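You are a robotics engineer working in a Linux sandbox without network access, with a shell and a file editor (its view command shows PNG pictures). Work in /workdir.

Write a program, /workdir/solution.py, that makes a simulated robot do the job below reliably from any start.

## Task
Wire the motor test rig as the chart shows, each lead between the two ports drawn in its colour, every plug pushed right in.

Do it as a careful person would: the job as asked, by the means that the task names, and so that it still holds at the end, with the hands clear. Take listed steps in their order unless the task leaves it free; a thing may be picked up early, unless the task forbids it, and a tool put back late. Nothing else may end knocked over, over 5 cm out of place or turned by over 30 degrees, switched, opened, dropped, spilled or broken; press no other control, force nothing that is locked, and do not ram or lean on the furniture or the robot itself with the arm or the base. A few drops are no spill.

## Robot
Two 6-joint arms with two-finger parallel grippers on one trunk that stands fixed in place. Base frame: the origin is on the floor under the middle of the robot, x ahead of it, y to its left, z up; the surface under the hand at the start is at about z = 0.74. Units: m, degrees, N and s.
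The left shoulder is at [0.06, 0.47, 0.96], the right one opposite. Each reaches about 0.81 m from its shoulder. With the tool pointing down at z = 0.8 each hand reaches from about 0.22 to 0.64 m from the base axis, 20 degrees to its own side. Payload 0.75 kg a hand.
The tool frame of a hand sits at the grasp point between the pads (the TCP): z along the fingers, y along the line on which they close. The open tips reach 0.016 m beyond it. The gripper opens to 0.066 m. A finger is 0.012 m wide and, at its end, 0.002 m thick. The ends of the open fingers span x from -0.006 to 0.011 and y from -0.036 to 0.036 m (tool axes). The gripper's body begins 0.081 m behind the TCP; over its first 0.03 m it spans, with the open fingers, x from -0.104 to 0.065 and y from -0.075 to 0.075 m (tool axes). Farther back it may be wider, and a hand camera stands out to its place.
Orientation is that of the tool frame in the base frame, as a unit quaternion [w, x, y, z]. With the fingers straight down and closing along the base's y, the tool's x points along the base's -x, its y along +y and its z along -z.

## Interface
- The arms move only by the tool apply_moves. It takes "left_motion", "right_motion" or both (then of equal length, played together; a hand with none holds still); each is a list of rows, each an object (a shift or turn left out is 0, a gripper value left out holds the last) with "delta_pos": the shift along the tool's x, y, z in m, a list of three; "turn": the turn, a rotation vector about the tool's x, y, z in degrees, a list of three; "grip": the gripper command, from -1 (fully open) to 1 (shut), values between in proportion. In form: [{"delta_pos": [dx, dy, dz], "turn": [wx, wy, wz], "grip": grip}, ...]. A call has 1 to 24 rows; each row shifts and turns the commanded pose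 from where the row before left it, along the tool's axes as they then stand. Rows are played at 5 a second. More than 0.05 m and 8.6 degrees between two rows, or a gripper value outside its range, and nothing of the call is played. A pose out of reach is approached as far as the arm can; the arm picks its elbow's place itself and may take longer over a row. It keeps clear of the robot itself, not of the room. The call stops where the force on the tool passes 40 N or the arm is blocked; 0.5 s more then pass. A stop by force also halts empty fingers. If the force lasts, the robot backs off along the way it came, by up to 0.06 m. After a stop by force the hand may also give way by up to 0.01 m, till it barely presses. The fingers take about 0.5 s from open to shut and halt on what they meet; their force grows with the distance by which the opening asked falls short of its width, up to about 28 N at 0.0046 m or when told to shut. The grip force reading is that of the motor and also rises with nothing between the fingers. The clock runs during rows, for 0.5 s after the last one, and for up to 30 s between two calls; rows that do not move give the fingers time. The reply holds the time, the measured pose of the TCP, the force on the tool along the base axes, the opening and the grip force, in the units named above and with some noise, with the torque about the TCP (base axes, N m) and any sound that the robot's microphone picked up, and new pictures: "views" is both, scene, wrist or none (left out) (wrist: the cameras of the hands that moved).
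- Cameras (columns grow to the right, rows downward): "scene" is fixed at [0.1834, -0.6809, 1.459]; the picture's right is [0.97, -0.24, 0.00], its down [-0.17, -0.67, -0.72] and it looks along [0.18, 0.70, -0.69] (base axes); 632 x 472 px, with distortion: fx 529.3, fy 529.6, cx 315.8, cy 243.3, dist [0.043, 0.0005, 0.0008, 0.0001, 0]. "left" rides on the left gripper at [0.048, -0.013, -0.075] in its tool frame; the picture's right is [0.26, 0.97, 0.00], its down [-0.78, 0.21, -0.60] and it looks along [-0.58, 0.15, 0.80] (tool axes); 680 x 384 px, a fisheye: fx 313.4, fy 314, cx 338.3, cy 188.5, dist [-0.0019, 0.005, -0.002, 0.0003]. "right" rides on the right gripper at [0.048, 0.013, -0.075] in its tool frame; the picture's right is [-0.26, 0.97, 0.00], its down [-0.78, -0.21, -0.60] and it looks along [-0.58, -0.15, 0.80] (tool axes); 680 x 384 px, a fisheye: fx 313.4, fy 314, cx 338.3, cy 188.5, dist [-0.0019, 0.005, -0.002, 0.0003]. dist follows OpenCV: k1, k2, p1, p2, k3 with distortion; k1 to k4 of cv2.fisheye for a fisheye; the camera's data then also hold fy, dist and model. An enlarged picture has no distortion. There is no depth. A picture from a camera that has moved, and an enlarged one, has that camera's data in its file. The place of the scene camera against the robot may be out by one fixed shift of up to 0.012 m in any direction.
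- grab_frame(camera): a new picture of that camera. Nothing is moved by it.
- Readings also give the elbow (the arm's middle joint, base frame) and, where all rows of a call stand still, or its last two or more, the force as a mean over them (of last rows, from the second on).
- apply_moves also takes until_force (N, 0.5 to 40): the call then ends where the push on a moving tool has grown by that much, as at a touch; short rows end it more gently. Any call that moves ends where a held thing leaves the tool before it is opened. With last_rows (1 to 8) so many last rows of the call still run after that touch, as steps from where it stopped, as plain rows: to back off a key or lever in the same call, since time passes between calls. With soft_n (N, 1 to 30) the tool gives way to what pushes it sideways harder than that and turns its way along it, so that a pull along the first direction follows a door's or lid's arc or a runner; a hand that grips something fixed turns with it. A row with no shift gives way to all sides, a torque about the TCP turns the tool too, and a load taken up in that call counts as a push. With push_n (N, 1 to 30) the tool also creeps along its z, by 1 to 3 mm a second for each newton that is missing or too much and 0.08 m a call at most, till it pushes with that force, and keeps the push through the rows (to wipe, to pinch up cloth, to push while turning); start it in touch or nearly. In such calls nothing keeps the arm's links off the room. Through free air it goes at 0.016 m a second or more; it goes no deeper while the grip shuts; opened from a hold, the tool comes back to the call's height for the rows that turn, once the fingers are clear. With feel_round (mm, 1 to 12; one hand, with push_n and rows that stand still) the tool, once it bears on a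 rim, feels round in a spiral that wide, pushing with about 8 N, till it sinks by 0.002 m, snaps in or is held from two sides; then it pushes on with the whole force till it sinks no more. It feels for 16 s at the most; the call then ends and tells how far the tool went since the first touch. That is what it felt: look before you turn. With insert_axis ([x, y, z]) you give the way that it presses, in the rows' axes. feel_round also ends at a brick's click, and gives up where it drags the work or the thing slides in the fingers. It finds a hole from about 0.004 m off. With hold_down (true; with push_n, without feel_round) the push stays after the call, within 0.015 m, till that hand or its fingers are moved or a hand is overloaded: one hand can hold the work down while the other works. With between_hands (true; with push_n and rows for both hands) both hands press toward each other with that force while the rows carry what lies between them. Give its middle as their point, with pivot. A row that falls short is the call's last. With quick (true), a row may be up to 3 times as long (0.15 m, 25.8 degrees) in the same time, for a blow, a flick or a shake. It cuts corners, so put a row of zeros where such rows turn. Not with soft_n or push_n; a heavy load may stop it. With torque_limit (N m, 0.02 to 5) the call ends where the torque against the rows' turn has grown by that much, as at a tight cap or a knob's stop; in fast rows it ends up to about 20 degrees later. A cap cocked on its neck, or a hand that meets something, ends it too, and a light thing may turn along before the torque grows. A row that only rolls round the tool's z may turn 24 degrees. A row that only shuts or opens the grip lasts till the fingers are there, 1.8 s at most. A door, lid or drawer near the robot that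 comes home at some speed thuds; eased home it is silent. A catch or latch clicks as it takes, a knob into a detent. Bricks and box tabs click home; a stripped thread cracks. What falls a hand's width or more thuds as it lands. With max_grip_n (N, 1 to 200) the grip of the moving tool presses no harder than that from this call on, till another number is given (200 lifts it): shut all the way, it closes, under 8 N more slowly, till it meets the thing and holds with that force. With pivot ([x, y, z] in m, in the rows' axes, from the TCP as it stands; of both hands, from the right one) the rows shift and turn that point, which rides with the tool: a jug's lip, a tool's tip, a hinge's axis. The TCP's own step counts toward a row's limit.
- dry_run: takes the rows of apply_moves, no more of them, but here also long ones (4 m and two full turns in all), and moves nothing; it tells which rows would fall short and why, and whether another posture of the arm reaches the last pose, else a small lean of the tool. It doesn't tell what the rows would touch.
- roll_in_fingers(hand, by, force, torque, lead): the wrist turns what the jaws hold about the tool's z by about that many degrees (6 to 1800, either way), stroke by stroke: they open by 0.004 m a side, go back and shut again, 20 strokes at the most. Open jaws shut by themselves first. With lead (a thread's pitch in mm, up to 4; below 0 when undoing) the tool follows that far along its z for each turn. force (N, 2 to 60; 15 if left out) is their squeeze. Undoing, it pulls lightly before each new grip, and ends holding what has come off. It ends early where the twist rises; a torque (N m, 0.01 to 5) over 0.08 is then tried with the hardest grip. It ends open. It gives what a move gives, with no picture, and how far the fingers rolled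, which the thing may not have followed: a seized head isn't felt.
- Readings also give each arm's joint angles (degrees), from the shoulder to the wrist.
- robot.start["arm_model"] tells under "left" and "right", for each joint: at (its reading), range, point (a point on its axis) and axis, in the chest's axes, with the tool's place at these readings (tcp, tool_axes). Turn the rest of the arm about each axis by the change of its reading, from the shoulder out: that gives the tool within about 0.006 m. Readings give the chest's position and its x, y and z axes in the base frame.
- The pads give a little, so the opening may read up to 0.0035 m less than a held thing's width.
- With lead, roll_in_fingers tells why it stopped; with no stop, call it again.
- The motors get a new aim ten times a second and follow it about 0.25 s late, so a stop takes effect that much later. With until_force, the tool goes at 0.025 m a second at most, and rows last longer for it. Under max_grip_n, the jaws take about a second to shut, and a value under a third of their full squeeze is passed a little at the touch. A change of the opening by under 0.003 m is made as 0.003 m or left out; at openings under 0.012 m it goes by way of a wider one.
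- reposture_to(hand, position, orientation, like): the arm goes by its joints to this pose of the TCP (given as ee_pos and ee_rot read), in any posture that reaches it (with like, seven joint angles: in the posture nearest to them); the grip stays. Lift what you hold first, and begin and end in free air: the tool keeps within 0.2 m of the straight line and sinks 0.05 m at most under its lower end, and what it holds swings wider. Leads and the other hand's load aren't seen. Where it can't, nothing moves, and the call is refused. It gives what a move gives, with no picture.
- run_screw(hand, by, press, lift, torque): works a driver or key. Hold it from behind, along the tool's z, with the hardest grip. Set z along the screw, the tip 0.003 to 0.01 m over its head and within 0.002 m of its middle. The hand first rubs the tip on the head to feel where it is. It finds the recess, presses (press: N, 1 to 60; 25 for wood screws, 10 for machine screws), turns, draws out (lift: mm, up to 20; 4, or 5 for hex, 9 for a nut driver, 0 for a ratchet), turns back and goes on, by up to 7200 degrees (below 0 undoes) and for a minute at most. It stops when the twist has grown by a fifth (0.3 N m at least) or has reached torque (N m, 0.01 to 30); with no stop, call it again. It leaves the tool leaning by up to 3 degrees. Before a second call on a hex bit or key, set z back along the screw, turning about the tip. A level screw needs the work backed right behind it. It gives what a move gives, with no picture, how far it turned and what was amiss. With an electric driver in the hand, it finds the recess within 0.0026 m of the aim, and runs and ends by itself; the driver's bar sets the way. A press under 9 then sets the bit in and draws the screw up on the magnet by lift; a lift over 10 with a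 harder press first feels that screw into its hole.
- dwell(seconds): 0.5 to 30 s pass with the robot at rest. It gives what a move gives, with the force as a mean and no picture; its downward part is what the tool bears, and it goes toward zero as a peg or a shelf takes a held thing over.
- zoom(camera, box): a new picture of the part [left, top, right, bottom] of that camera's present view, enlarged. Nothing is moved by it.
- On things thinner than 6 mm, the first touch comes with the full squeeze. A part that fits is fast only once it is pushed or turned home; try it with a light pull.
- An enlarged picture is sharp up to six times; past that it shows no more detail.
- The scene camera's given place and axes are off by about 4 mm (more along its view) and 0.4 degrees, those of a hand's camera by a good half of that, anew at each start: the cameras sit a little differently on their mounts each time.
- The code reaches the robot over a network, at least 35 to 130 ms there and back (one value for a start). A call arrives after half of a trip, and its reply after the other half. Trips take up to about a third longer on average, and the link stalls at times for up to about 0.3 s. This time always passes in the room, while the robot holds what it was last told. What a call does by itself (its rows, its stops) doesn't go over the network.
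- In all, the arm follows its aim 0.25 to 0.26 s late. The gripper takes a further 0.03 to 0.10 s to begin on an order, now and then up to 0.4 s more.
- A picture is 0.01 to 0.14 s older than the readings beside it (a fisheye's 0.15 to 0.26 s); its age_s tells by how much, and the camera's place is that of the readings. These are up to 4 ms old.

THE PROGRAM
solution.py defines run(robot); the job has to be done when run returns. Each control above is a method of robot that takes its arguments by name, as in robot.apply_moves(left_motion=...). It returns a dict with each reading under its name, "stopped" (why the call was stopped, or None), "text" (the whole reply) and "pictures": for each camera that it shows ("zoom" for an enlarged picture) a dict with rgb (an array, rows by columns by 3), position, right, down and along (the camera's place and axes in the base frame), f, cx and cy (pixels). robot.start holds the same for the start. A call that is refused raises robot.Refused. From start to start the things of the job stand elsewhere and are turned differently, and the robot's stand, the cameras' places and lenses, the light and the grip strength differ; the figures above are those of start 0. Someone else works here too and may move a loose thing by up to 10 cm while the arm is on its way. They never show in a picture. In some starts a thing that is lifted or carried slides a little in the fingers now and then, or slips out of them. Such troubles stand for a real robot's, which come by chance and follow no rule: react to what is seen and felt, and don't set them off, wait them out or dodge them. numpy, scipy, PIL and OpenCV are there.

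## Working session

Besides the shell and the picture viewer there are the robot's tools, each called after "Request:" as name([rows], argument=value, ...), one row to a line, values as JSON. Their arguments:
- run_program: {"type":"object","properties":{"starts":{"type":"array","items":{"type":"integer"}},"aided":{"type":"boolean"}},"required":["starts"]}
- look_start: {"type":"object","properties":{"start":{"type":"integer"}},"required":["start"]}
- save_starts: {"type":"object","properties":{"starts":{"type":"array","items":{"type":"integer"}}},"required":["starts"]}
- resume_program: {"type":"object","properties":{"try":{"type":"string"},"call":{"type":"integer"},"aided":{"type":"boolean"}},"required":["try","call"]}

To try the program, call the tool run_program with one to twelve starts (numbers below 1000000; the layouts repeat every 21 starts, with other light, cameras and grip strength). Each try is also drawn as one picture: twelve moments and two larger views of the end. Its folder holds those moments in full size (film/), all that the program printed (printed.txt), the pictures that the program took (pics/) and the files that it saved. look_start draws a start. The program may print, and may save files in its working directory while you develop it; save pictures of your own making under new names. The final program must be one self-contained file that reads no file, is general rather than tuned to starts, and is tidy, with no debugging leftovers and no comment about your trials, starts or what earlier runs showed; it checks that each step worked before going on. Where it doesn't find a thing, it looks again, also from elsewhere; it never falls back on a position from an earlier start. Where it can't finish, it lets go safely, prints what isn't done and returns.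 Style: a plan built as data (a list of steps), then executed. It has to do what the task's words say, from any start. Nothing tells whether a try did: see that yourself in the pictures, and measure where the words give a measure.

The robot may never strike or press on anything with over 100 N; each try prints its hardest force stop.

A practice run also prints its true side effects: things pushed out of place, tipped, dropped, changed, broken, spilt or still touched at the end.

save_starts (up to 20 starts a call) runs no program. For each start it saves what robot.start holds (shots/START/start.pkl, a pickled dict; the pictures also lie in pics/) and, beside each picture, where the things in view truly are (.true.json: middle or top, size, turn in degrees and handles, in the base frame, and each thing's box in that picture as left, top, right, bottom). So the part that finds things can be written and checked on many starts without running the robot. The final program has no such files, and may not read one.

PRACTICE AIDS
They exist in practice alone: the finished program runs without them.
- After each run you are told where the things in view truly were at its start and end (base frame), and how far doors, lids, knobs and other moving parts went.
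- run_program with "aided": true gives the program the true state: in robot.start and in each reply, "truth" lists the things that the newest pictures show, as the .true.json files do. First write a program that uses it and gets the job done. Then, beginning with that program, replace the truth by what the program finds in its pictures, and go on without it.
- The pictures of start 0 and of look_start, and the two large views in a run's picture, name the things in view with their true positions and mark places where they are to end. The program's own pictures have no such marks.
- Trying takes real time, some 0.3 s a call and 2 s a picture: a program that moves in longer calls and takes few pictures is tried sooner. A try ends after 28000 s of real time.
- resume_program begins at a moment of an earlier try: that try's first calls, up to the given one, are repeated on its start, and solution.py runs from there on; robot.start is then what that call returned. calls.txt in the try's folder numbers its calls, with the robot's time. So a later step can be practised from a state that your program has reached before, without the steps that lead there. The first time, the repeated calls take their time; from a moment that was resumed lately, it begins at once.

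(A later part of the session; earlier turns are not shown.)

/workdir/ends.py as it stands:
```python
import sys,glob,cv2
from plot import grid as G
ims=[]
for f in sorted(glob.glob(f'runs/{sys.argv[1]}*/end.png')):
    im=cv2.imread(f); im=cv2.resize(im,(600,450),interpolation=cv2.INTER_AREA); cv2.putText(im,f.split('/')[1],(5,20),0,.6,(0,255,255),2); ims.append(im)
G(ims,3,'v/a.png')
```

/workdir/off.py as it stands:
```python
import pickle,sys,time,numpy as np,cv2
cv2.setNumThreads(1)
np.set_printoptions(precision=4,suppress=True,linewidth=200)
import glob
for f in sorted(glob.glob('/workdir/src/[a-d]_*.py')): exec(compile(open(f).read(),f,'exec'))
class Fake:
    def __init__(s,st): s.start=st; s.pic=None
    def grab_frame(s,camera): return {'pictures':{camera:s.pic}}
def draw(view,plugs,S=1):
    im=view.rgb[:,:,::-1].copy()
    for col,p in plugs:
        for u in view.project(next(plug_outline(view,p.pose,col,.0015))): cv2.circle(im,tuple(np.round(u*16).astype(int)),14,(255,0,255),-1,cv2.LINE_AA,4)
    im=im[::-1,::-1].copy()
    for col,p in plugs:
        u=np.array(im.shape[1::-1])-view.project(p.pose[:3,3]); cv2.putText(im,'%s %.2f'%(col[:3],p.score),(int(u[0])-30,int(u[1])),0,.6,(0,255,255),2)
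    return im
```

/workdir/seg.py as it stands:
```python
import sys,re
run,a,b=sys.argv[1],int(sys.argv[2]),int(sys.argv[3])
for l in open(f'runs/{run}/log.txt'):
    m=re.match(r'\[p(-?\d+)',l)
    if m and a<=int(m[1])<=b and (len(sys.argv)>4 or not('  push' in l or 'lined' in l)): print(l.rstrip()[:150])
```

Request:
run_program(starts=[55,49,60,63,64,65,66,67,68,69,70,71])

```text
start 55: the program ran to its end; ended at 1143 s after 603 calls; force stops 0; side effects: none; picture: runs/021_start55/film.png
truly, at the start (base frame, m): red test lead middle [0.3, 0.47, 0.743]; red plug middle [0.423, 0.48, 0.746], turned -98.0 degrees; red plug middle [0.415, 0.426, 0.746], turned -98.0 degrees; black test lead middle [0.264, 0.18, 0.744]; black plug middle [0.385, 0.161, 0.746], turned -111.0 degrees; black plug middle [0.365, 0.11, 0.746], turned -113.0 degrees; white test lead middle [0.31, 0.003, 0.743]; white plug middle [0.427, -0.033, 0.746], turned -120.0 degrees; white plug middle [0.4, -0.08, 0.746], turned -120.0 degrees; yellow test lead middle [0.281, 0.252, 0.744]; yellow plug middle [0.4, 0.29, 0.746], turned -85.0 degrees; yellow plug middle [0.401, 0.236, 0.746], turned -85.0 degrees; blue test lead middle [0.283, -0.153, 0.743]; blue plug middle [0.406, -0.149, 0.746], turned -101.0 degrees; blue plug middle [0.396, -0.202, 0.746], turned -101.0 degrees; green test lead middle [0.311, 0.062, 0.745]
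truly, at the end (base frame, m): red test lead middle [0.37, 0.257, 0.767]; red plug middle [0.477, 0.365, 0.785], turned -90.0 degrees; red plug middle [0.477, 0.155, 0.785], turned -90.0 degrees; black test lead middle [0.378, 0.228, 0.77]; black plug middle [0.476, 0.325, 0.785], turned 102.0 degrees; black plug middle [0.477, 0.122, 0.785], turned 90.0 degrees; white test lead middle [0.365, 0.156, 0.76]; white plug middle [0.475, 0.23, 0.785], turned -90.0 degrees; white plug middle [0.476, 0.089, 0.785], turned -90.0 degrees; yellow test lead middle [0.449, 0.0, 0.788]; yellow plug middle [0.477, 0.056, 0.785], turned -90.0 degrees; yellow plug middle [0.477, -0.092, 0.785], turned 90.0 degrees; blue test lead middle [0.366, -0.069, 0.763]; blue plug middle [0.477, 0.023, 0.785], turned -89.0 degrees; blue plug middle [0.477, -0.158, 0.785], turned -90.0 degrees; green test lead middle [0.361, -0.071, 0.765]
seated [0, 1, 2, 3, 4, 5, 6, 7, 8, 9, 10, 11]

start 49: the program ran to its end; ended at 966 s after 561 calls; force stops 0; side effects: none; picture: runs/021_start49/film.png
truly, at the start (base frame, m): red test lead middle [0.312, 0.332, 0.744]; red plug middle [0.416, 0.397, 0.746], turned -71.0 degrees; red plug middle [0.433, 0.346, 0.746], turned -71.0 degrees; black test lead middle [0.351, 0.084, 0.743]; black plug middle [0.447, 0.159, 0.746], turned -65.0 degrees; black plug middle [0.47, 0.11, 0.746], turned -65.0 degrees; white test lead middle [0.368, -0.08, 0.743]; white plug middle [0.486, -0.048, 0.746], turned -88.0 degrees; white plug middle [0.488, -0.102, 0.746], turned -88.0 degrees; yellow test lead middle [0.363, 0.285, 0.743]; yellow plug middle [0.486, 0.277, 0.746], turned -106.0 degrees; yellow plug middle [0.471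, 0.226, 0.746], turned -106.0 degrees; blue test lead middle [0.313, -0.25, 0.743]; blue plug middle [0.393, -0.157, 0.746], turned -53.0 degrees; blue plug middle [0.425, -0.2, 0.746], turned -53.0 degrees; green test lead middle [0.314, 0.015, 0.744]
truly, at the end (base frame, m): red test lead middle [0.419, 0.26, 0.767]; red plug middle [0.526, 0.365, 0.785], turned -90.0 degrees; red plug middle [0.527, 0.155, 0.785], turned -90.0 degrees; black test lead middle [0.42, 0.224, 0.763]; black plug middle [0.526, 0.325, 0.785], turned -90.0 degrees; black plug middle [0.527, 0.122, 0.785], turned -90.0 degrees; white test lead middle [0.414, 0.153, 0.764]; white plug middle [0.526, 0.089, 0.785], turned 90.0 degrees; white plug middle [0.524, 0.23, 0.785], turned 88.0 degrees; yellow test lead middle [0.414, -0.014, 0.763]; yellow plug middle [0.527, 0.056, 0.785], turned -90.0 degrees; yellow plug middle [0.527, -0.092, 0.785], turned -90.0 degrees; blue test lead middle [0.423, -0.067, 0.782]; blue plug middle [0.527, -0.158, 0.785], turned -90.0 degrees; blue plug middle [0.527, 0.023, 0.785], turned -92.0 degrees; green test lead middle [0.411, -0.066, 0.763]
seated [0, 1, 2, 3, 4, 5, 6, 7, 8, 9, 10, 11]

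start 60: the program ran to its end; ended at 769 s after 462 calls; force stops 0; side effects: none; picture: runs/021_start60/film.png
truly, at the start (base frame, m): red test lead middle [0.349, 0.412, 0.743]; red plug middle [0.466, 0.374, 0.746], turned -121.0 degrees; red plug middle [0.438, 0.328, 0.746], turned -121.0 degrees; black test lead middle [0.354, 0.052, 0.743]; black plug middle [0.469, 0.096, 0.746], turned -82.0 degrees; black plug middle [0.476, 0.043, 0.746], turned -82.0 degrees; white test lead middle [0.282, -0.172, 0.744]; white plug middle [0.408, -0.145, 0.746], turned -89.0 degrees; white plug middle [0.392, -0.203, 0.746], turned -89.0 degrees; yellow test lead middle [0.354, 0.226, 0.743]; yellow plug middle [0.477, 0.233, 0.746], turned -99.0 degrees; yellow plug middle [0.468, 0.18, 0.746], turned -99.0 degrees; blue test lead middle [0.353, -0.186, 0.743]; blue plug middle [0.474, -0.163, 0.746], turned -92.0 degrees; blue plug middle [0.472, -0.217, 0.746], turned -91.0 degrees; green test lead middle [0.313, -0.023, 0.743]
truly, at the end (base frame, m): red test lead middle [0.42, 0.16, 0.765]; red plug middle [0.527, 0.265, 0.785], turned -90.0 degrees; red plug middle [0.527, 0.055, 0.785], turned -90.0 degrees; black test lead middle [0.42, 0.123, 0.763]; black plug middle [0.526, 0.225, 0.785], turned -90.0 degrees; black plug middle [0.527, 0.022, 0.785], turned -90.0 degrees; white test lead middle [0.413, 0.059, 0.763]; white plug middle [0.526, 0.13, 0.785], turned -90.0 degrees; white plug middle [0.526, -0.011, 0.785], turned -90.0 degrees; yellow test lead middle [0.413, -0.118, 0.767]; yellow plug middle [0.526, -0.192, 0.785], turned 90.0 degrees; yellow plug middle [0.527, -0.044, 0.785], turned 90.0 degrees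; blue test lead middle [0.417, -0.167, 0.763]; blue plug middle [0.527, -0.077, 0.785], turned -90.0 degrees; blue plug middle [0.526, -0.258, 0.785], turned -90.0 degrees; green test lead middle [0.411, -0.168, 0.764]
seated [0, 1, 2, 3, 4, 5, 6, 7, 8, 9, 10, 11]

start 63: the program ran to its end; ended at 860 s after 515 calls; force stops 0; side effects: none; picture: runs/021_start63/film.png
truly, at the start (base frame, m): red test lead middle [0.266, 0.265, 0.743]; red plug middle [0.374, 0.322, 0.746], turned -74.0 degrees; red plug middle [0.389, 0.27, 0.746], turned -75.0 degrees; black test lead middle [0.275, 0.103, 0.743]; black plug middle [0.391, 0.095, 0.746], turned -107.0 degrees; black plug middle [0.388, 0.043, 0.746], turned -112.0 degrees; white test lead middle [0.313, -0.157, 0.743]; white plug middle [0.432, -0.183, 0.746], turned -115.0 degrees; white plug middle [0.409, -0.231, 0.746], turned -115.0 degrees; yellow test lead middle [0.301, 0.19, 0.743]; yellow plug middle [0.43, 0.214, 0.746], turned -90.0 degrees; yellow plug middle [0.411, 0.162, 0.746], turned -89.0 degrees; blue test lead middle [0.269, -0.289, 0.743]; blue plug middle [0.392, -0.291, 0.746], turned -103.0 degrees; blue plug middle [0.38, -0.343, 0.746], turned -103.0 degrees; green test lead middle [0.283, -0.044, 0.743]
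truly, at the end (base frame, m): red test lead middle [0.37, 0.16, 0.766]; red plug middle [0.477, 0.265, 0.785], turned -90.0 degrees; red plug middle [0.477, 0.055, 0.785], turned -90.0 degrees; black test lead middle [0.37, 0.124, 0.763]; black plug middle [0.477, 0.225, 0.785], turned -90.0 degrees; black plug middle [0.477, 0.022, 0.785], turned -90.0 degrees; white test lead middle [0.363, 0.06, 0.763]; white plug middle [0.476, 0.13, 0.785], turned -90.0 degrees; white plug middle [0.476, -0.011, 0.785], turned -90.0 degrees; yellow test lead middle [0.373, -0.119, 0.774]; yellow plug middle [0.477, -0.044, 0.785], turned -89.0 degrees; yellow plug middle [0.477, -0.192, 0.785], turned 90.0 degrees; blue test lead middle [0.366, -0.162, 0.767]; blue plug middle [0.477, -0.077, 0.785], turned -90.0 degrees; blue plug middle [0.477, -0.258, 0.785], turned -90.0 degrees; green test lead middle [0.361, -0.168, 0.763]
seated [0, 1, 2, 3, 4, 5, 6, 7, 8, 9, 10, 11]

start 64: the program ran to its end; ended at 817 s after 486 calls; force stops 0; side effects: none; picture: runs/021_start64/film.png
truly, at the start (base frame, m): red test lead middle [0.471, 0.506, 0.743]; red plug middle [0.586, 0.548, 0.746], turned -83.0 degrees; red plug middle [0.593, 0.495, 0.746], turned -83.0 degrees; black test lead middle [0.312, 0.235, 0.744]; black plug middle [0.429, 0.208, 0.746], turned -117.0 degrees; black plug middle [0.411, 0.159, 0.746], turned -119.0 degrees; white test lead middle [0.356, 0.002, 0.743]; white plug middle [0.476, -0.006, 0.746], turned -106.0 degrees; white plug middle [0.465, -0.06, 0.746], turned -111.0 degrees; yellow test lead middle [0.357, 0.29, 0.743]; yellow plug middle [0.478, 0.313, 0.746], turned -92.0 degrees; yellow plug middle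 [0.475, 0.259, 0.746], turned -91.0 degrees; blue test lead middle [0.446, -0.239, 0.743]; blue plug middle [0.561, -0.195, 0.746], turned -82.0 degrees; blue plug middle [0.569, -0.249, 0.746], turned -82.0 degrees; green test lead middle [0.304, 0.079, 0.744]
truly, at the end (base frame, m): red test lead middle [0.42, 0.31, 0.765]; red plug middle [0.526, 0.415, 0.785], turned -90.0 degrees; red plug middle [0.526, 0.205, 0.785], turned -90.0 degrees; black test lead middle [0.42, 0.273, 0.763]; black plug middle [0.527, 0.375, 0.785], turned -90.0 degrees; black plug middle [0.527, 0.172, 0.785], turned -90.0 degrees; white test lead middle [0.413, 0.208, 0.764]; white plug middle [0.526, 0.28, 0.785], turned -90.0 degrees; white plug middle [0.526, 0.139, 0.785], turned -90.0 degrees; yellow test lead middle [0.413, 0.033, 0.762]; yellow plug middle [0.526, 0.106, 0.785], turned -90.0 degrees; yellow plug middle [0.526, -0.042, 0.785], turned -90.0 degrees; blue test lead middle [0.453, -0.026, 0.779]; blue plug middle [0.527, 0.073, 0.785], turned -91.0 degrees; blue plug middle [0.527, -0.108, 0.785], turned -90.0 degrees; green test lead middle [0.412, -0.019, 0.761]
seated [0, 1, 2, 3, 4, 5, 6, 7, 8, 9, 10, 11]

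start 65: the program ran to its end; ended at 732 s after 444 calls; force stops 0; side effects: none; picture: runs/021_start65/film.png
truly, at the start (base frame, m): red test lead middle [0.269, 0.2, 0.745]; red plug middle [0.391, 0.23, 0.746], turned -88.0 degrees; red plug middle [0.385, 0.173, 0.747], turned -88.0 degrees; black test lead middle [0.336, 0.153, 0.744]; black plug middle [0.45, 0.094, 0.746], turned -127.0 degrees; black plug middle [0.406, 0.058, 0.746], turned -126.0 degrees; white test lead middle [0.307, -0.231, 0.743]; white plug middle [0.391, -0.142, 0.746], turned -56.0 degrees; white plug middle [0.421, -0.187, 0.746], turned -56.0 degrees; yellow test lead middle [0.33, 0.186, 0.744]; yellow plug middle [0.45, 0.194, 0.746], turned -99.0 degrees; yellow plug middle [0.446, 0.141, 0.746], turned -103.0 degrees; blue test lead middle [0.353, -0.325, 0.743]; blue plug middle [0.466, -0.276, 0.746], turned -79.0 degrees; blue plug middle [0.476, -0.329, 0.746], turned -79.0 degrees; green test lead middle [0.372, -0.097, 0.743]
truly, at the end (base frame, m): red test lead middle [0.421, 0.16, 0.762]; red plug middle [0.527, 0.265, 0.785], turned -90.0 degrees; red plug middle [0.527, 0.055, 0.785], turned -90.0 degrees; black test lead middle [0.42, 0.123, 0.763]; black plug middle [0.527, 0.225, 0.785], turned -90.0 degrees; black plug middle [0.527, 0.022, 0.785], turned -90.0 degrees; white test lead middle [0.416, 0.064, 0.777]; white plug middle [0.525, -0.011, 0.785], turned -90.0 degrees; white plug middle [0.525, 0.13, 0.785], turned -81.0 degrees; yellow test lead middle [0.425, -0.117, 0.775]; yellow plug middle [0.527, -0.192, 0.785], turned -90.0 degrees; yellow plug middle [0.527, -0.044, 0.785], turned 92.0 degrees; blue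 test lead middle [0.415, -0.163, 0.767]; blue plug middle [0.526, -0.077, 0.785], turned -90.0 degrees; blue plug middle [0.526, -0.258, 0.785], turned -90.0 degrees; green test lead middle [0.411, -0.168, 0.763]
seated [0, 1, 2, 3, 4, 5, 6, 7, 8, 9, 10, 11]

start 66: the program ran to its end; ended at 934 s after 536 calls; force stops 0; side effects: none; picture: runs/021_start66/film.png
truly, at the start (base frame, m): red test lead middle [0.294, 0.349, 0.743]; red plug middle [0.394, 0.426, 0.746], turned -66.0 degrees; red plug middle [0.414, 0.366, 0.746], turned -65.0 degrees; black test lead middle [0.343, 0.173, 0.743]; black plug middle [0.456, 0.218, 0.746], turned -80.0 degrees; black plug middle [0.466, 0.165, 0.746], turned -80.0 degrees; white test lead middle [0.361, -0.087, 0.743]; white plug middle [0.467, -0.026, 0.746], turned -73.0 degrees; white plug middle [0.483, -0.077, 0.746], turned -73.0 degrees; yellow test lead middle [0.361, 0.315, 0.744]; yellow plug middle [0.463, 0.323, 0.746], turned -111.0 degrees; yellow plug middle [0.49, 0.264, 0.746], turned -105.0 degrees; blue test lead middle [0.273, -0.261, 0.743]; blue plug middle [0.359, -0.173, 0.746], turned -57.0 degrees; blue plug middle [0.388, -0.218, 0.746], turned -57.0 degrees; green test lead middle [0.327, 0.083, 0.743]
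truly, at the end (base frame, m): red test lead middle [0.421, 0.264, 0.769]; red plug middle [0.527, 0.365, 0.785], turned -90.0 degrees; red plug middle [0.527, 0.155, 0.785], turned -120.0 degrees; black test lead middle [0.42, 0.223, 0.763]; black plug middle [0.527, 0.325, 0.785], turned -90.0 degrees; black plug middle [0.527, 0.122, 0.785], turned -90.0 degrees; white test lead middle [0.415, 0.151, 0.77]; white plug middle [0.526, 0.089, 0.785], turned 90.0 degrees; white plug middle [0.525, 0.23, 0.785], turned 103.0 degrees; yellow test lead middle [0.431, -0.017, 0.768]; yellow plug middle [0.527, -0.092, 0.785], turned -90.0 degrees; yellow plug middle [0.527, 0.056, 0.785], turned -90.0 degrees; blue test lead middle [0.419, -0.062, 0.78]; blue plug middle [0.526, -0.158, 0.785], turned -90.0 degrees; blue plug middle [0.527, 0.023, 0.785], turned 92.0 degrees; green test lead middle [0.412, -0.067, 0.762]
seated [0, 1, 2, 3, 4, 5, 6, 7, 8, 9, 10, 11]

start 67: the program ran to its end; ended at 1047 s after 595 calls; force stops 0; side effects: none; picture: runs/021_start67/film.png
truly, at the start (base frame, m): red test lead middle [0.312, 0.325, 0.743]; red plug middle [0.425, 0.277, 0.746], turned -126.0 degrees; red plug middle [0.394, 0.233, 0.746], turned -126.0 degrees; black test lead middle [0.319, 0.063, 0.744]; black plug middle [0.441, 0.074, 0.746], turned -98.0 degrees; black plug middle [0.434, 0.02, 0.746], turned -98.0 degrees; white test lead middle [0.303, -0.178, 0.743]; white plug middle [0.425, -0.186, 0.746], turned -107.0 degrees; white plug middle [0.409, -0.238, 0.746], turned -106.0 degrees; yellow test lead middle [0.354, 0.125, 0.743]; yellow plug middle [0.454, 0.195, 0.746], turned -68.0 degrees; yellow plug middle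 [0.475, 0.146, 0.746], turned -68.0 degrees; blue test lead middle [0.48, -0.353, 0.743]; blue plug middle [0.595, -0.397, 0.746], turned -124.0 degrees; blue plug middle [0.565, -0.442, 0.746], turned -124.0 degrees; green test lead middle [0.345, -0.063, 0.743]
truly, at the end (base frame, m): red test lead middle [0.424, 0.105, 0.779]; red plug middle [0.527, 0.005, 0.785], turned 88.0 degrees; red plug middle [0.526, 0.215, 0.785], turned -90.0 degrees; black test lead middle [0.419, 0.073, 0.763]; black plug middle [0.527, 0.175, 0.785], turned -90.0 degrees; black plug middle [0.527, -0.028, 0.785], turned -90.0 degrees; white test lead middle [0.413, 0.01, 0.763]; white plug middle [0.525, 0.08, 0.785], turned -90.0 degrees; white plug middle [0.526, -0.061, 0.785], turned -90.0 degrees; yellow test lead middle [0.413, -0.167, 0.768]; yellow plug middle [0.527, -0.242, 0.785], turned 90.0 degrees; yellow plug middle [0.527, -0.094, 0.785], turned 90.0 degrees; blue test lead middle [0.415, -0.217, 0.767]; blue plug middle [0.527, -0.127, 0.785], turned -90.0 degrees; blue plug middle [0.526, -0.308, 0.785], turned -90.0 degrees; green test lead middle [0.412, -0.217, 0.762]
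seated [0, 1, 2, 3, 4, 5, 6, 7, 8, 9, 10, 11]

start 68: the program ran to its end; ended at 961 s after 538 calls; force stops 0; side effects: none; picture: runs/021_start68/film.png
truly, at the start (base frame, m): red test lead middle [0.334, 0.391, 0.743]; red plug middle [0.456, 0.409, 0.746], turned -94.0 degrees; red plug middle [0.452, 0.355, 0.746], turned -94.0 degrees; black test lead middle [0.366, 0.175, 0.743]; black plug middle [0.485, 0.207, 0.746], turned -88.0 degrees; black plug middle [0.487, 0.153, 0.746], turned -88.0 degrees; white test lead middle [0.311, -0.135, 0.744]; white plug middle [0.41, -0.064, 0.746], turned -69.0 degrees; white plug middle [0.431, -0.114, 0.746], turned -68.0 degrees; yellow test lead middle [0.344, 0.29, 0.743]; yellow plug middle [0.465, 0.311, 0.746], turned -93.0 degrees; yellow plug middle [0.462, 0.257, 0.746], turned -93.0 degrees; blue test lead middle [0.365, -0.181, 0.743]; blue plug middle [0.484, -0.211, 0.746], turned -116.0 degrees; blue plug middle [0.46, -0.259, 0.746], turned -116.0 degrees; green test lead middle [0.364, -0.03, 0.743]
truly, at the end (base frame, m): red test lead middle [0.42, 0.259, 0.765]; red plug middle [0.526, 0.365, 0.785], turned -90.0 degrees; red plug middle [0.527, 0.155, 0.785], turned -90.0 degrees; black test lead middle [0.42, 0.225, 0.763]; black plug middle [0.527, 0.325, 0.785], turned -90.0 degrees; black plug middle [0.527, 0.122, 0.785], turned -90.0 degrees; white test lead middle [0.413, 0.159, 0.764]; white plug middle [0.526, 0.23, 0.785], turned -90.0 degrees; white plug middle [0.526, 0.089, 0.785], turned -90.0 degrees; yellow test lead middle [0.424, -0.026, 0.774]; yellow plug middle [0.527, -0.092, 0.785], turned -91.0 degrees; yellow plug middle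 [0.527, 0.056, 0.785], turned -90.0 degrees; blue test lead middle [0.415, -0.062, 0.774]; blue plug middle [0.527, 0.023, 0.785], turned -90.0 degrees; blue plug middle [0.527, -0.158, 0.785], turned -90.0 degrees; green test lead middle [0.411, -0.061, 0.764]
seated [0, 1, 2, 3, 4, 5, 6, 7, 8, 9, 10, 11]

start 69: the program ran to its end; ended at 740 s after 442 calls; force stops 0; side effects: none; picture: runs/021_start69/film.png
truly, at the start (base frame, m): red test lead middle [0.37, 0.358, 0.743]; red plug middle [0.492, 0.344, 0.746], turned -109.0 degrees; red plug middle [0.474, 0.293, 0.746], turned -109.0 degrees; black test lead middle [0.326, 0.052, 0.743]; black plug middle [0.454, 0.05, 0.746], turned -101.0 degrees; black plug middle [0.431, 0.004, 0.746], turned -99.0 degrees; white test lead middle [0.355, -0.156, 0.743]; white plug middle [0.477, -0.16, 0.746], turned -105.0 degrees; white plug middle [0.463, -0.213, 0.746], turned -105.0 degrees; yellow test lead middle [0.3, 0.135, 0.743]; yellow plug middle [0.414, 0.18, 0.746], turned -81.0 degrees; yellow plug middle [0.422, 0.127, 0.746], turned -81.0 degrees; blue test lead middle [0.376, -0.362, 0.743]; blue plug middle [0.496, -0.336, 0.746], turned -91.0 degrees; blue plug middle [0.495, -0.39, 0.746], turned -91.0 degrees; green test lead middle [0.323, -0.055, 0.743]
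truly, at the end (base frame, m): red test lead middle [0.42, 0.16, 0.764]; red plug middle [0.527, 0.265, 0.785], turned -90.0 degrees; red plug middle [0.527, 0.055, 0.785], turned -90.0 degrees; black test lead middle [0.42, 0.123, 0.763]; black plug middle [0.526, 0.225, 0.785], turned -90.0 degrees; black plug middle [0.527, 0.022, 0.785], turned -90.0 degrees; white test lead middle [0.419, 0.063, 0.764]; white plug middle [0.526, 0.13, 0.785], turned 90.0 degrees; white plug middle [0.526, -0.011, 0.785], turned -90.0 degrees; yellow test lead middle [0.425, -0.115, 0.768]; yellow plug middle [0.527, -0.192, 0.785], turned -90.0 degrees; yellow plug middle [0.527, -0.044, 0.785], turned 87.0 degrees; blue test lead middle [0.415, -0.162, 0.768]; blue plug middle [0.527, -0.077, 0.785], turned -90.0 degrees; blue plug middle [0.526, -0.258, 0.785], turned -90.0 degrees; green test lead middle [0.412, -0.174, 0.765]
seated [0, 1, 2, 3, 4, 5, 6, 7, 8, 9, 10, 11]

start 70: the program ran to its end; ended at 1038 s after 558 calls; force stops 0; side effects: none; picture: runs/021_start70/film.png
truly, at the start (base frame, m): red test lead middle [0.312, 0.332, 0.744]; red plug middle [0.416, 0.397, 0.746], turned -71.0 degrees; red plug middle [0.433, 0.346, 0.746], turned -71.0 degrees; black test lead middle [0.351, 0.084, 0.743]; black plug middle [0.447, 0.159, 0.746], turned -65.0 degrees; black plug middle [0.47, 0.11, 0.746], turned -65.0 degrees; white test lead middle [0.368, -0.08, 0.743]; white plug middle [0.486, -0.048, 0.746], turned -88.0 degrees; white plug middle [0.488, -0.102, 0.746], turned -88.0 degrees; yellow test lead middle [0.363, 0.284, 0.743]; yellow plug middle [0.486, 0.277, 0.746], turned -106.0 degrees; yellow plug middle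 [0.471, 0.225, 0.746], turned -106.0 degrees; blue test lead middle [0.313, -0.25, 0.743]; blue plug middle [0.393, -0.157, 0.746], turned -53.0 degrees; blue plug middle [0.425, -0.2, 0.746], turned -53.0 degrees; green test lead middle [0.314, 0.015, 0.744]
truly, at the end (base frame, m): red test lead middle [0.42, 0.26, 0.766]; red plug middle [0.527, 0.365, 0.785], turned -90.0 degrees; red plug middle [0.527, 0.155, 0.785], turned -90.0 degrees; black test lead middle [0.42, 0.224, 0.763]; black plug middle [0.527, 0.325, 0.785], turned -90.0 degrees; black plug middle [0.527, 0.122, 0.785], turned -90.0 degrees; white test lead middle [0.416, 0.146, 0.763]; white plug middle [0.526, 0.23, 0.785], turned -90.0 degrees; white plug middle [0.526, 0.089, 0.785], turned 51.0 degrees; yellow test lead middle [0.413, -0.018, 0.765]; yellow plug middle [0.527, 0.056, 0.785], turned -90.0 degrees; yellow plug middle [0.527, -0.092, 0.785], turned -90.0 degrees; blue test lead middle [0.419, -0.062, 0.779]; blue plug middle [0.527, -0.158, 0.785], turned -90.0 degrees; blue plug middle [0.527, 0.023, 0.785], turned 93.0 degrees; green test lead middle [0.411, -0.067, 0.763]
seated [0, 1, 2, 3, 4, 5, 6, 7, 8, 9, 10, 11]

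start 71: the program ran to its end; ended at 1151 s after 665 calls; force stops 0; side effects: none; picture: runs/021_start71/film.png
truly, at the start (base frame, m): red test lead middle [0.342, 0.459, 0.743]; red plug middle [0.456, 0.414, 0.746], turned -124.0 degrees; red plug middle [0.425, 0.37, 0.746], turned -124.0 degrees; black test lead middle [0.317, 0.038, 0.743]; black plug middle [0.409, 0.119, 0.746], turned -61.0 degrees; black plug middle [0.435, 0.072, 0.746], turned -61.0 degrees; white test lead middle [0.311, -0.157, 0.743]; white plug middle [0.423, -0.116, 0.746], turned -86.0 degrees; white plug middle [0.434, -0.169, 0.746], turned -85.0 degrees; yellow test lead middle [0.285, 0.16, 0.743]; yellow plug middle [0.394, 0.216, 0.746], turned -75.0 degrees; yellow plug middle [0.408, 0.164, 0.746], turned -75.0 degrees; blue test lead middle [0.275, -0.238, 0.743]; blue plug middle [0.396, -0.258, 0.746], turned -112.0 degrees; blue plug middle [0.376, -0.308, 0.746], turned -112.0 degrees; green test lead middle [0.289, -0.064, 0.743]
truly, at the end (base frame, m): red test lead middle [0.372, 0.199, 0.766]; red plug middle [0.477, 0.315, 0.785], turned -90.0 degrees; red plug middle [0.477, 0.105, 0.785], turned -90.0 degrees; black test lead middle [0.371, 0.181, 0.763]; black plug middle [0.477, 0.275, 0.785], turned -90.0 degrees; black plug middle [0.477, 0.072, 0.785], turned -90.0 degrees; white test lead middle [0.376, 0.119, 0.774]; white plug middle [0.476, 0.039, 0.785], turned 90.0 degrees; white plug middle [0.476, 0.18, 0.785], turned -90.0 degrees; yellow test lead middle [0.363, -0.066, 0.764]; yellow plug middle [0.477, 0.006, 0.785], turned -90.0 degrees; yellow plug middle [0.476, -0.142, 0.785], turned -90.0 degrees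; blue test lead middle [0.365, -0.116, 0.768]; blue plug middle [0.477, -0.027, 0.785], turned -90.0 degrees; blue plug middle [0.477, -0.208, 0.785], turned -90.0 degrees; green test lead middle [0.362, -0.115, 0.762]
seated [0, 1, 2, 3, 4, 5, 6, 7, 8, 9, 10, 11]
```

```bash
cd /workdir; cp -r src src_021; python3 summ.py 021 600; python3 ends.py 021
```

```text
021_start49 end 965.5 s, 165 pics, 560 calls seated 12
   bla: *16 *13 | whi: P@37x2 s5 P@47 *16 *13 | gre: *16 *13 | yel: cl12.8@88 SLIP@93 *13 s2 *16 | red: thud@117 SLIP@117 *13 *16 | blu: *16 s5 bad@146 *13 | gre: !! All leads are wired as the chart shows.@165
021_start55 end 1143.0 s, 174 pics, 602 calls seated 12
   whi: *13 s2 bad@32 mvx8 *16 | blu: *19 *16 | gre: *25 *16 | yel: *25 s1 SILENT@116 iOUT-5.6@117 *16 | bla: *16 SLIP@136 iOUT-4.8@137 SILENT@138 iOUT-2.7@139 SILENT@143 iOUT-4.8@144 *16 | red: *16x2 | gre: !! All leads are wired as the chart shows.@174
021_start60 end 769.3 s, 141 pics, 461 calls seated 12
   bla: *13 *16 | whi: *13x2 | blu: *16 *13 | gre: *16x2 | yel: P@89 bad@98 *16x2 | red: *16x2 | gre: !! All leads are wired as the chart shows.@141
021_start63 end 860.4 s, 158 pics, 514 calls seated 12
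   bla: *13x2 | whi: s1 *19 *13 | gre: *16x2 | yel: P@77 *16x2 | red: *13x2 | blu: *22 AFRESH@133 pop@136 *16x2 | gre: !! All leads are wired as the chart shows.@158
021_start64 end 817.1 s, 150 pics, 485 calls seated 12
   bla: *16 *13 | whi: *13x2 | gre: *16 *13 | yel: s5 *13 s2 *22 | red: *16x2 | blu: *16 M@123 s1 M@128 s1 *13 | gre: !! All leads are wired as the chart shows.@150
021_start65 end 732.1 s, 137 pics, 443 calls seated 12
   bla: *16 *13 | whi: s1 *16 *13 | gre: *13 *16 | yel: P@70 s5 s1 EDGE0.83@80 *16 s3 *16 | red: *13x2 | blu: *16x2 | gre: !! All leads are wired as the chart shows.@137
021_start66 end 933.6 s, 157 pics, 535 calls seated 12
   bla: *19 *16 | whi: P@37 *22 s2 bad@54 *16 | gre: *13 *16 | yel: *13 s2 bad@91 s2 *16 | red: *16 AFRESH@110 pop@113 *16x2 | blu: *16 *22 | gre: !! All leads are wired as the chart shows.@157
021_start67 end 1046.5 s, 180 pics, 594 calls seated 12
   bla: *19x2 | whi: *13 M@47 AFRESH@60 pop@63 *13 s1 *16 | gre: *13 *16 | yel: P@97 *13x2 | red: *16 OVER@134 AFRESH@135 pop@138 *25 s1 *13 | blu: *16 s1 *16 | gre: !! All leads are wired as the chart shows.@180
021_start68 end 960.7 s, 161 pics, 537 calls seated 12
   gre: *16 *13 | yel: *13 M@46 s1 M@51 *16 | bla: *16x2 | red: *16x2 | whi: P@96 s1 *13 gone@117 AFRESH@118 pop@121 *16x2 | blu: *16 *13 | gre: !! All leads are wired as the chart shows.@161
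021_start69 end 739.5 s, 135 pics, 441 calls seated 12
   yel: P@21 *13 s1 *16 | bla: *13 *16 | red: *13 *16 | whi: *13 s2 *13 | gre: s2 *16 s4 *16 | blu: *16x2 | gre: !! All leads are wired as the chart shows.@135
021_start70 end 1037.6 s, 160 pics, 557 calls seated 12
   bla: *16x2 | whi: P@37x2 s4 P@47x4 *13x2 | gre: *13x2 | yel: *13 s2 *16 | red: *16x2 | blu: *16 s5 cl0.0@141 *13 | gre: !! All leads are wired as the chart shows.@160
021_start71 end 1150.5 s, 196 pics, 664 calls seated 12
   bla: *16 *13 | whi: P@37 *13x2 | gre: *13 *16 | yel: *13 AFRESH@92 pop@95 *13 s3 *16 | red: *13x2 | blu: *16 AFRESH@131 pop@134 *19 s4 OVER@142 AFRESH@143 pop@146 *16 s4 OVER@156 AFRESH@161 pop@164 *16 AFRESH@170 pop@173 *16 *13 | gre: !! All leads are wired as the chart shows.@196
```

View /workdir/v/a.png

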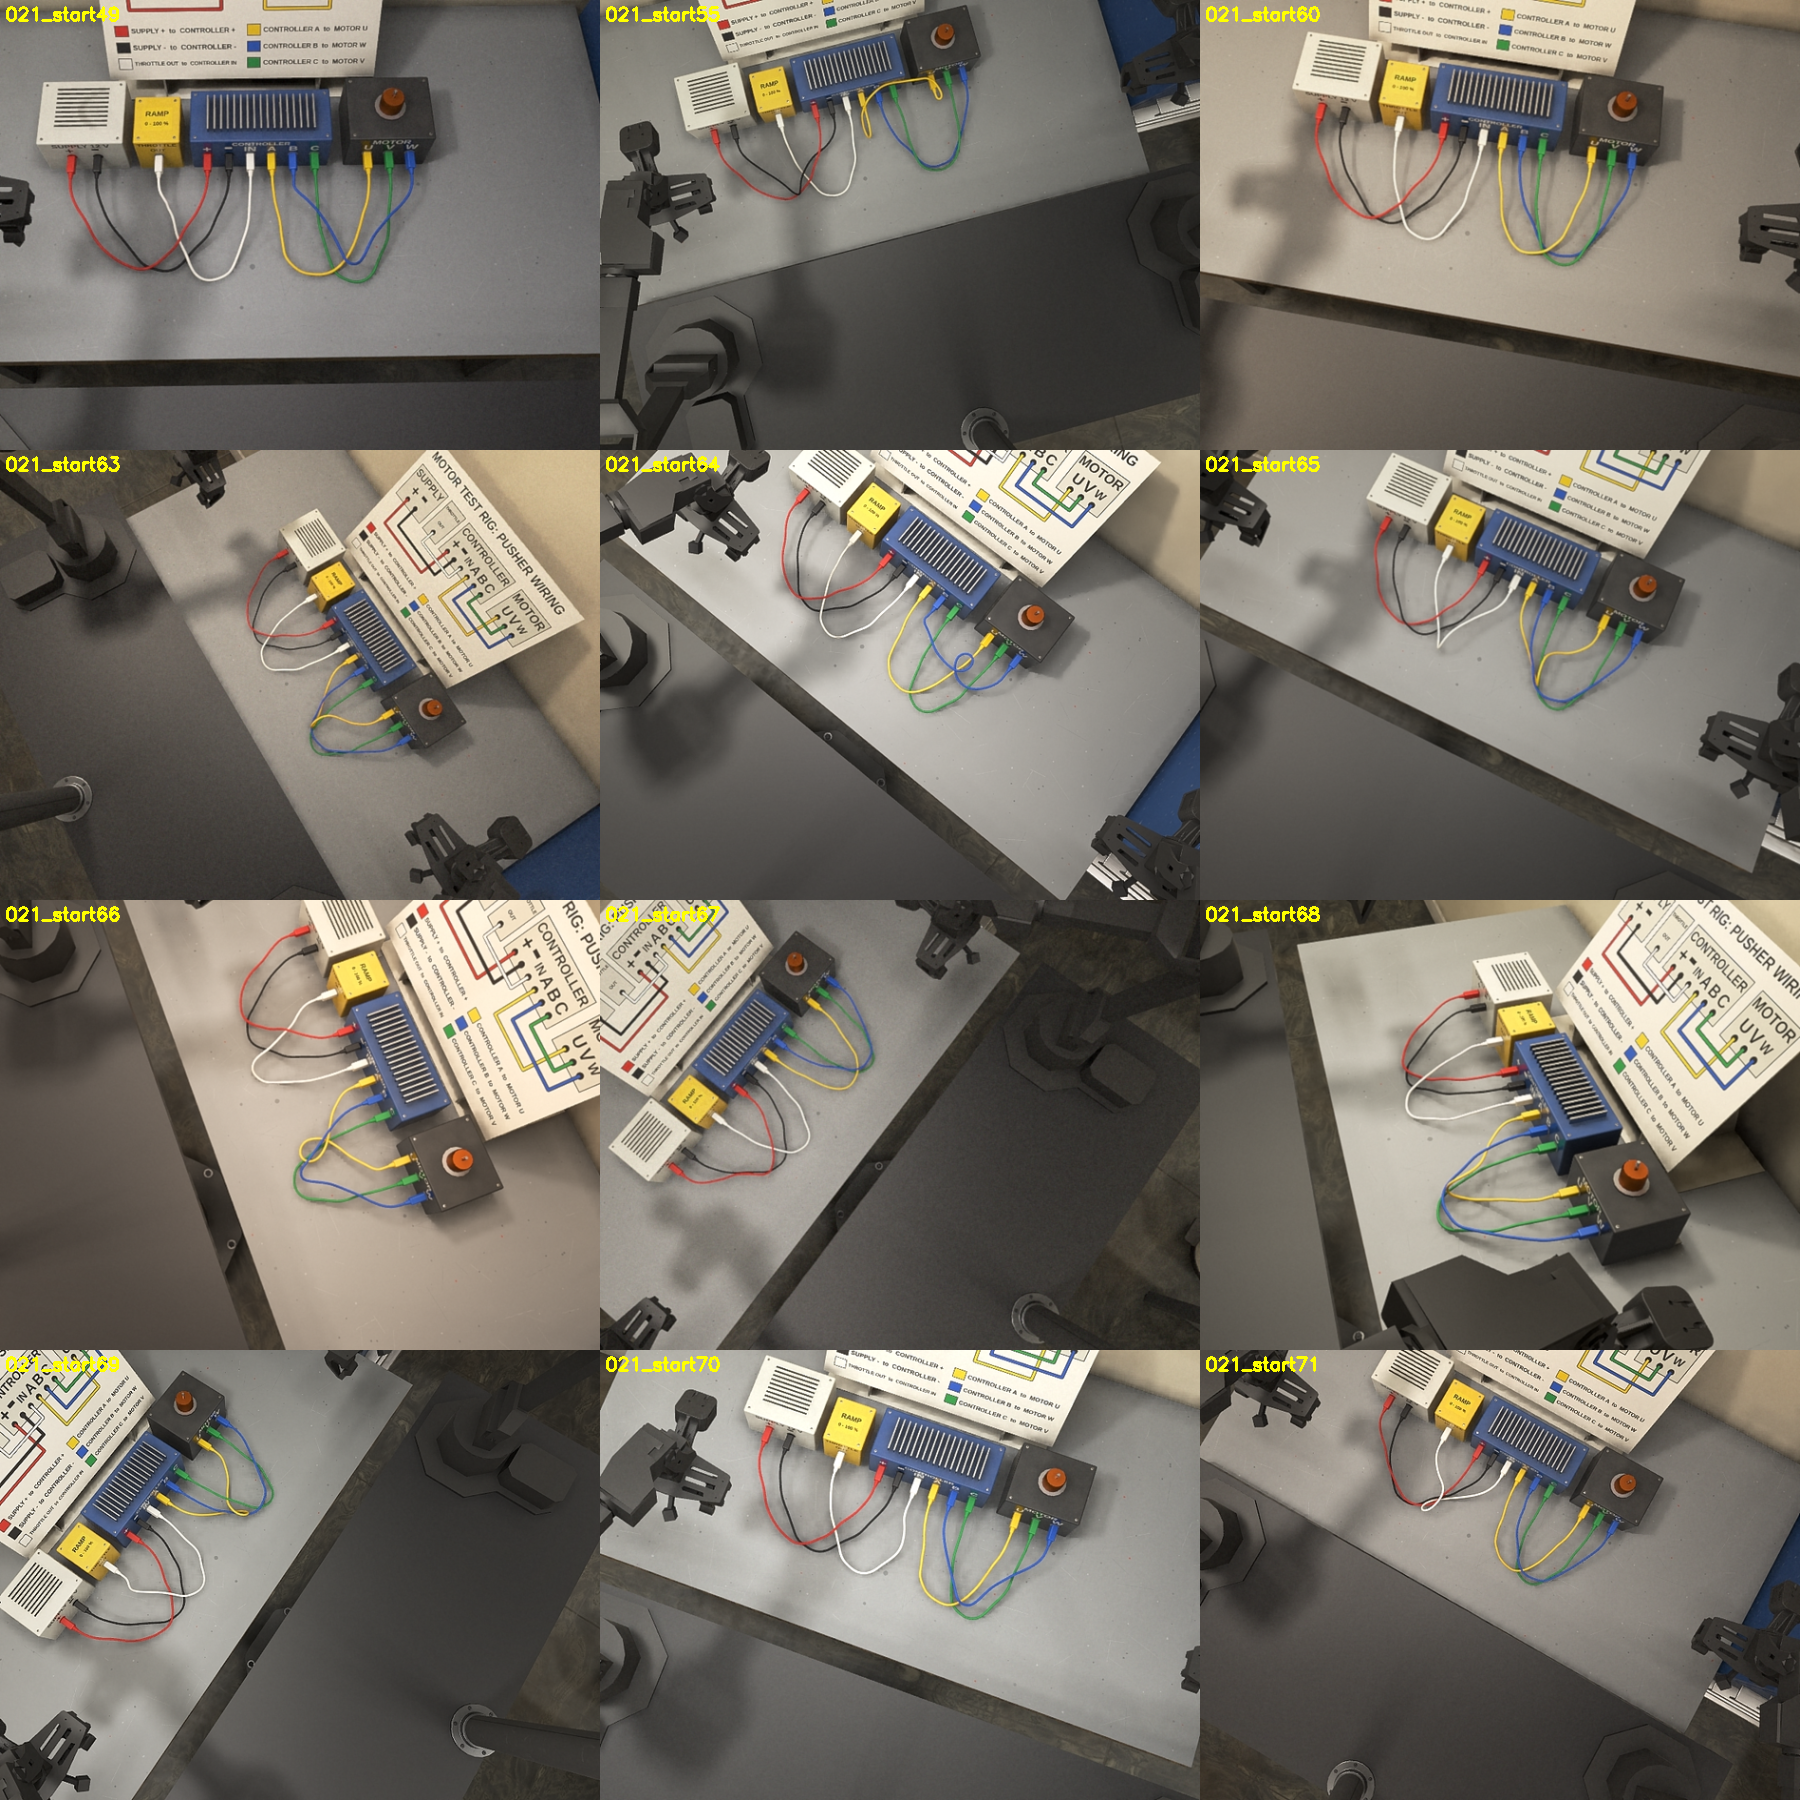

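```bash
cd /workdir && grep -n "port 2 \|port 5 " runs/021_start49/log.txt; python3 seg.py 021_start49 50 66 v | cut -c1-200; echo; python3 seg.py 021_start55 28 55 v | cut -c1-200; cat snapstat.py
```

```text
64:[p59 c198]  inspect [-1.4  0.2 -0.1] 0.66 port 2 [2]
74:[p67 c224]  inspect [-0.1  0.  -0.2] 0.69 port 5 [3, 6]
198:[p159 c543]  inspect [-1.5 -0.  -0.1] 0.74 port 2 [2]
199:[p160 c545]  inspect [-0.1 -0.1 -0.3] 0.79 port 5 []
[p51 c160]  hold [ 3.3 -0.1 14.2] [-0.  21.1  0.2] 0.0109 0.84
[p51 c160] hoist right [386.4 -62.5 746. ] 0 1 0
[p51 c163] lay_down [356.4  37.5 746. ] 0
[p52 c170] found [330.5  44.3 744. ] 89;
[p53 c172] pick left 15 0 0.3 [330.5  44.3 744. ] 89
[p56 c181]  hold [ 2.4  0.2 13.3] [-0.3 15.7  0.8] 0.0109 0.84
[p56 c181] hoist left [406.3 119.8 746. ] -65 1.0 0
[p56 c185] plug_in 2
[p58 c190]  lined tip [-5.4 -0.1  0.3] rot [ 0.1 -3.  -0.4] F [-8.  5.  1.]  [ 3.   0.2 13.5] [-0.  8.  0.] 0.80 [2]
[p58 c191]   push 3 tip [ 7.3  0.  -0.3] rot [0.1 0.1 0. ] F [-13.   5.   1.]
[p58 c192]   push 13 tip [12.2  0.2  0.4] rot [-0.1  0.2  0.2] F [-2. -8. -7.]
[p58 c193]   push 16 tip [12.4  0.2  0.9] rot [0.  0.4 0.2] F [-3. -7. -8.] snap
[p58 c194]   push 18 tip [12.7 -0.   2.1] rot [-0.2  0.1  0.2] F [-8. -8. -9.]
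[p58 c195]   push 0 tip [12.4 -0.1  2.2] rot [-0.5  0.1  0.3] F [-1. -1. -8.]
[p59 c198]  inspect [-1.4  0.2 -0.1] 0.66 port 2 [2]
[p60 c200] found [369.7  49.5 747.4] -61;
[p60 c200] pick left 20 0 0.0 [369.7  49.5 747.4] -61
[p63 c210]  hold [-0.8 -0.2 14.5] [ 0.  22.6  1.1] 0.0109 0.72
[p63 c210] plug_in 5
[p66 c217]  lined tip [-3.4 -0.7 -0.2] rot [ 0.1 -0.5 -0.2] F [-8.  8.  1.]  [-1.4  0.1 15.7] [ 0.1 18.8  0.6] 0.82 [5]
[p66 c218]   push 3 tip [ 7.2  0.1 -0.5] rot [ 0.1 -0.1  0.1] F [-11.   7.   1.]
[p66 c219]   push 13 tip [14.1  0.3  0.5] rot [-0.2 -0.2  0.4] F [  3. -15.  -8.] snap
[p66 c220]   push 18 tip [14.8  0.3  1.5] rot [-0.3  0.1  0.8] F [ -2. -14.  -7.]
[p66 c221]   push 0 tip [14.7  0.2  1.6] rot [-0.4  0.3  0.9] F [ 2. -4. -5.]

[p28 c79]  inspect [-0.5  0.1 -0.1] 0.75 port 2 [2]
[p29 c81] found [272.8  78.6 744.5] -76;
[p29 c81] pick left 15 0 0.1 [272.8  78.6 744.5] -76
[p30 c83]  style 2
[p32 c91]  hold [ 9.7  0.4 11.7] [ 0.2 15.9  1.1] 0.0111 0.86
[p32 c91] plug_in 5
[p32 c91] !! white lead: the white plug sits badly in the fingers
[p32 c91] lay_down [275.  -31.1 746. ] 0
[p33 c97] found [284.   -7.6 747.8] -111;
[p33 c97] pick left 20 0 0.0 [284.   -7.6 747.8] -111
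[p34 c99] !! white lead: the white plug has moved
[p36 c104] found [284.1  -9.9 747.8] -110;
[p36 c104] pick left 20 0 0.0 [284.1  -9.9 747.8] -110
[p37 c107] !! white lead: the white plug has moved
[p38 c109] found [284.9  -8.  747. ] -113;
[p38 c109] pick left 20 0 0.0 [284.9  -8.  747. ] -113
[p39 c111] !! white lead: the white plug has moved
[p40 c113] found [285.   -8.  746.9] -113;
[p40 c113] pick left 20 0 0.0 [285.   -8.  746.9] -113
[p41 c115] !! white lead: the white plug has moved
[p43 c120] found [284.5 -10.  747.8] -110;
[p43 c120] pick left 20 0 0.0 [284.5 -10.  747.8] -110
[p44 c123] !! white lead: the white plug has moved
[p45 c125] found [285.3  -8.1 746.7] -113;
[p45 c125] pick left 20 0 0.0 [285.3  -8.1 746.7] -113
[p46 c127] !! white lead: the white plug has moved
[p47 c129] found [285.3  -8.  746.8] -113;
[p47 c129] pick left 20 0 0.0 [285.3  -8.  746.8] -113
[p48 c131] !! white lead: the white plug has moved
[p50 c136] found [284.6  -9.6 747.6] -109;
[p50 c136] pick left 20 0 0.0 [284.6  -9.6 747.6] -109
[p51 c139] !! white lead: the white plug has moved
[p53 c144] found [285.1  -9.1 749.3] -106;
[p53 c144] pick left 20 0 0.0 [285.1  -9.1 749.3] -106
import glob,re,sys,numpy as np
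rows=[]
for f in sorted(glob.glob(f'runs/{sys.argv[1]}*/log.txt')):
    L=open(f).read().split('\n')
    for i,l in enumerate(L):
        if '  push' in l and l.endswith('snap'):
            d=[float(re.search(r'tip \[\s*(\S+)',x)[1]) for x in L[i:i+3] if '  push' in x]
            ins=next((x for x in L[i:i+8] if 'inspect [' in x),None)
            g=float(re.search(r'inspect \[\s*(\S+)',ins)[1]) if ins else np.nan
            if len(d)==3: rows.append((round(d[1]-d[0],1),round(d[2]-d[1],1),g,f.split('/')[1],l.split(']')[0],ins and ins.split('port')[1]))
a=np.array([r[:3] for r in rows]); print(np.nanpercentile(a,[0,5,25,50,75,95,100],axis=0))
for r in sorted(rows,key=lambda r:r[2])[:8]: print(r)
```

```bash
cd /workdir && python3 snapstat.py 021; python3 snapstat.py 020; python3 rec.py 021_start55 4 .55 33,34,35,36,38,39,53,54
```

```text
[[-0.3   -0.7   -1.4  ]
 [ 0.    -0.4   -0.4  ]
 [ 0.1   -0.1    0.   ]
 [ 0.2   -0.1    0.1  ]
 [ 0.5    0.     0.3  ]
 [ 1.135  0.2    0.6  ]
 [ 1.5    0.3    1.9  ]]
(0.3, -0.3, -1.4, '021_start49', '[p58 c193', ' 2 [2]')
(0.4, -0.3, -0.8, '021_start64', '[p78 c249', ' 6 [7, 6]')
(0.6, -0.2, -0.6, '021_start55', '[p145 c514', ' 1 [0, 1]')
(0.5, -0.1, -0.6, '021_start67', '[p159 c533', ' 11 [11]')
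(0.2, 0.0, -0.5, '021_start55', '[p27 c74', ' 2 [2]')
(0.9, 0.0, -0.5, '021_start60', '[p37 c105', ' 1 [0, 1]')
(0.5, -0.1, -0.5, '021_start66', '[p133 c462', ' 11 [11]')
(0.3, 0.1, -0.4, '021_start63', '[p123 c401', ' 11 [11]')
[[-0.2   -0.6   -0.7  ]
 [-0.045 -0.345 -0.4  ]
 [ 0.1   -0.2    0.   ]
 [ 0.3   -0.1    0.1  ]
 [ 0.5    0.     0.3  ]
 [ 1.045  0.1    0.5  ]
 [ 1.6    0.2    1.8  ]]
(0.1, -0.1, -0.7, '020_start60', '[p152 c519', ' 0 [0]')
(0.0, 0.1, -0.6, '020_start60', '[p84 c271', ' 8 []')
(0.0, 0.1, -0.5, '020_start49', '[p73 c239', ' 5 [6]')
(0.5, -0.1, -0.5, '020_start49', '[p214 c721', ' 2 [2]')
(1.0, -0.1, -0.5, '020_start58', '[p115 c375', ' 0 [0]')
(0.2, -0.1, -0.4, '020_start53', '[p104 c347', ' 9 []')
(0.3, -0.1, -0.4, '020_start55', '[p37 c115', ' 2 [2]')
(0.3, -0.1, -0.4, '020_start57', '[p95 c313', ' 0 [0]')
```

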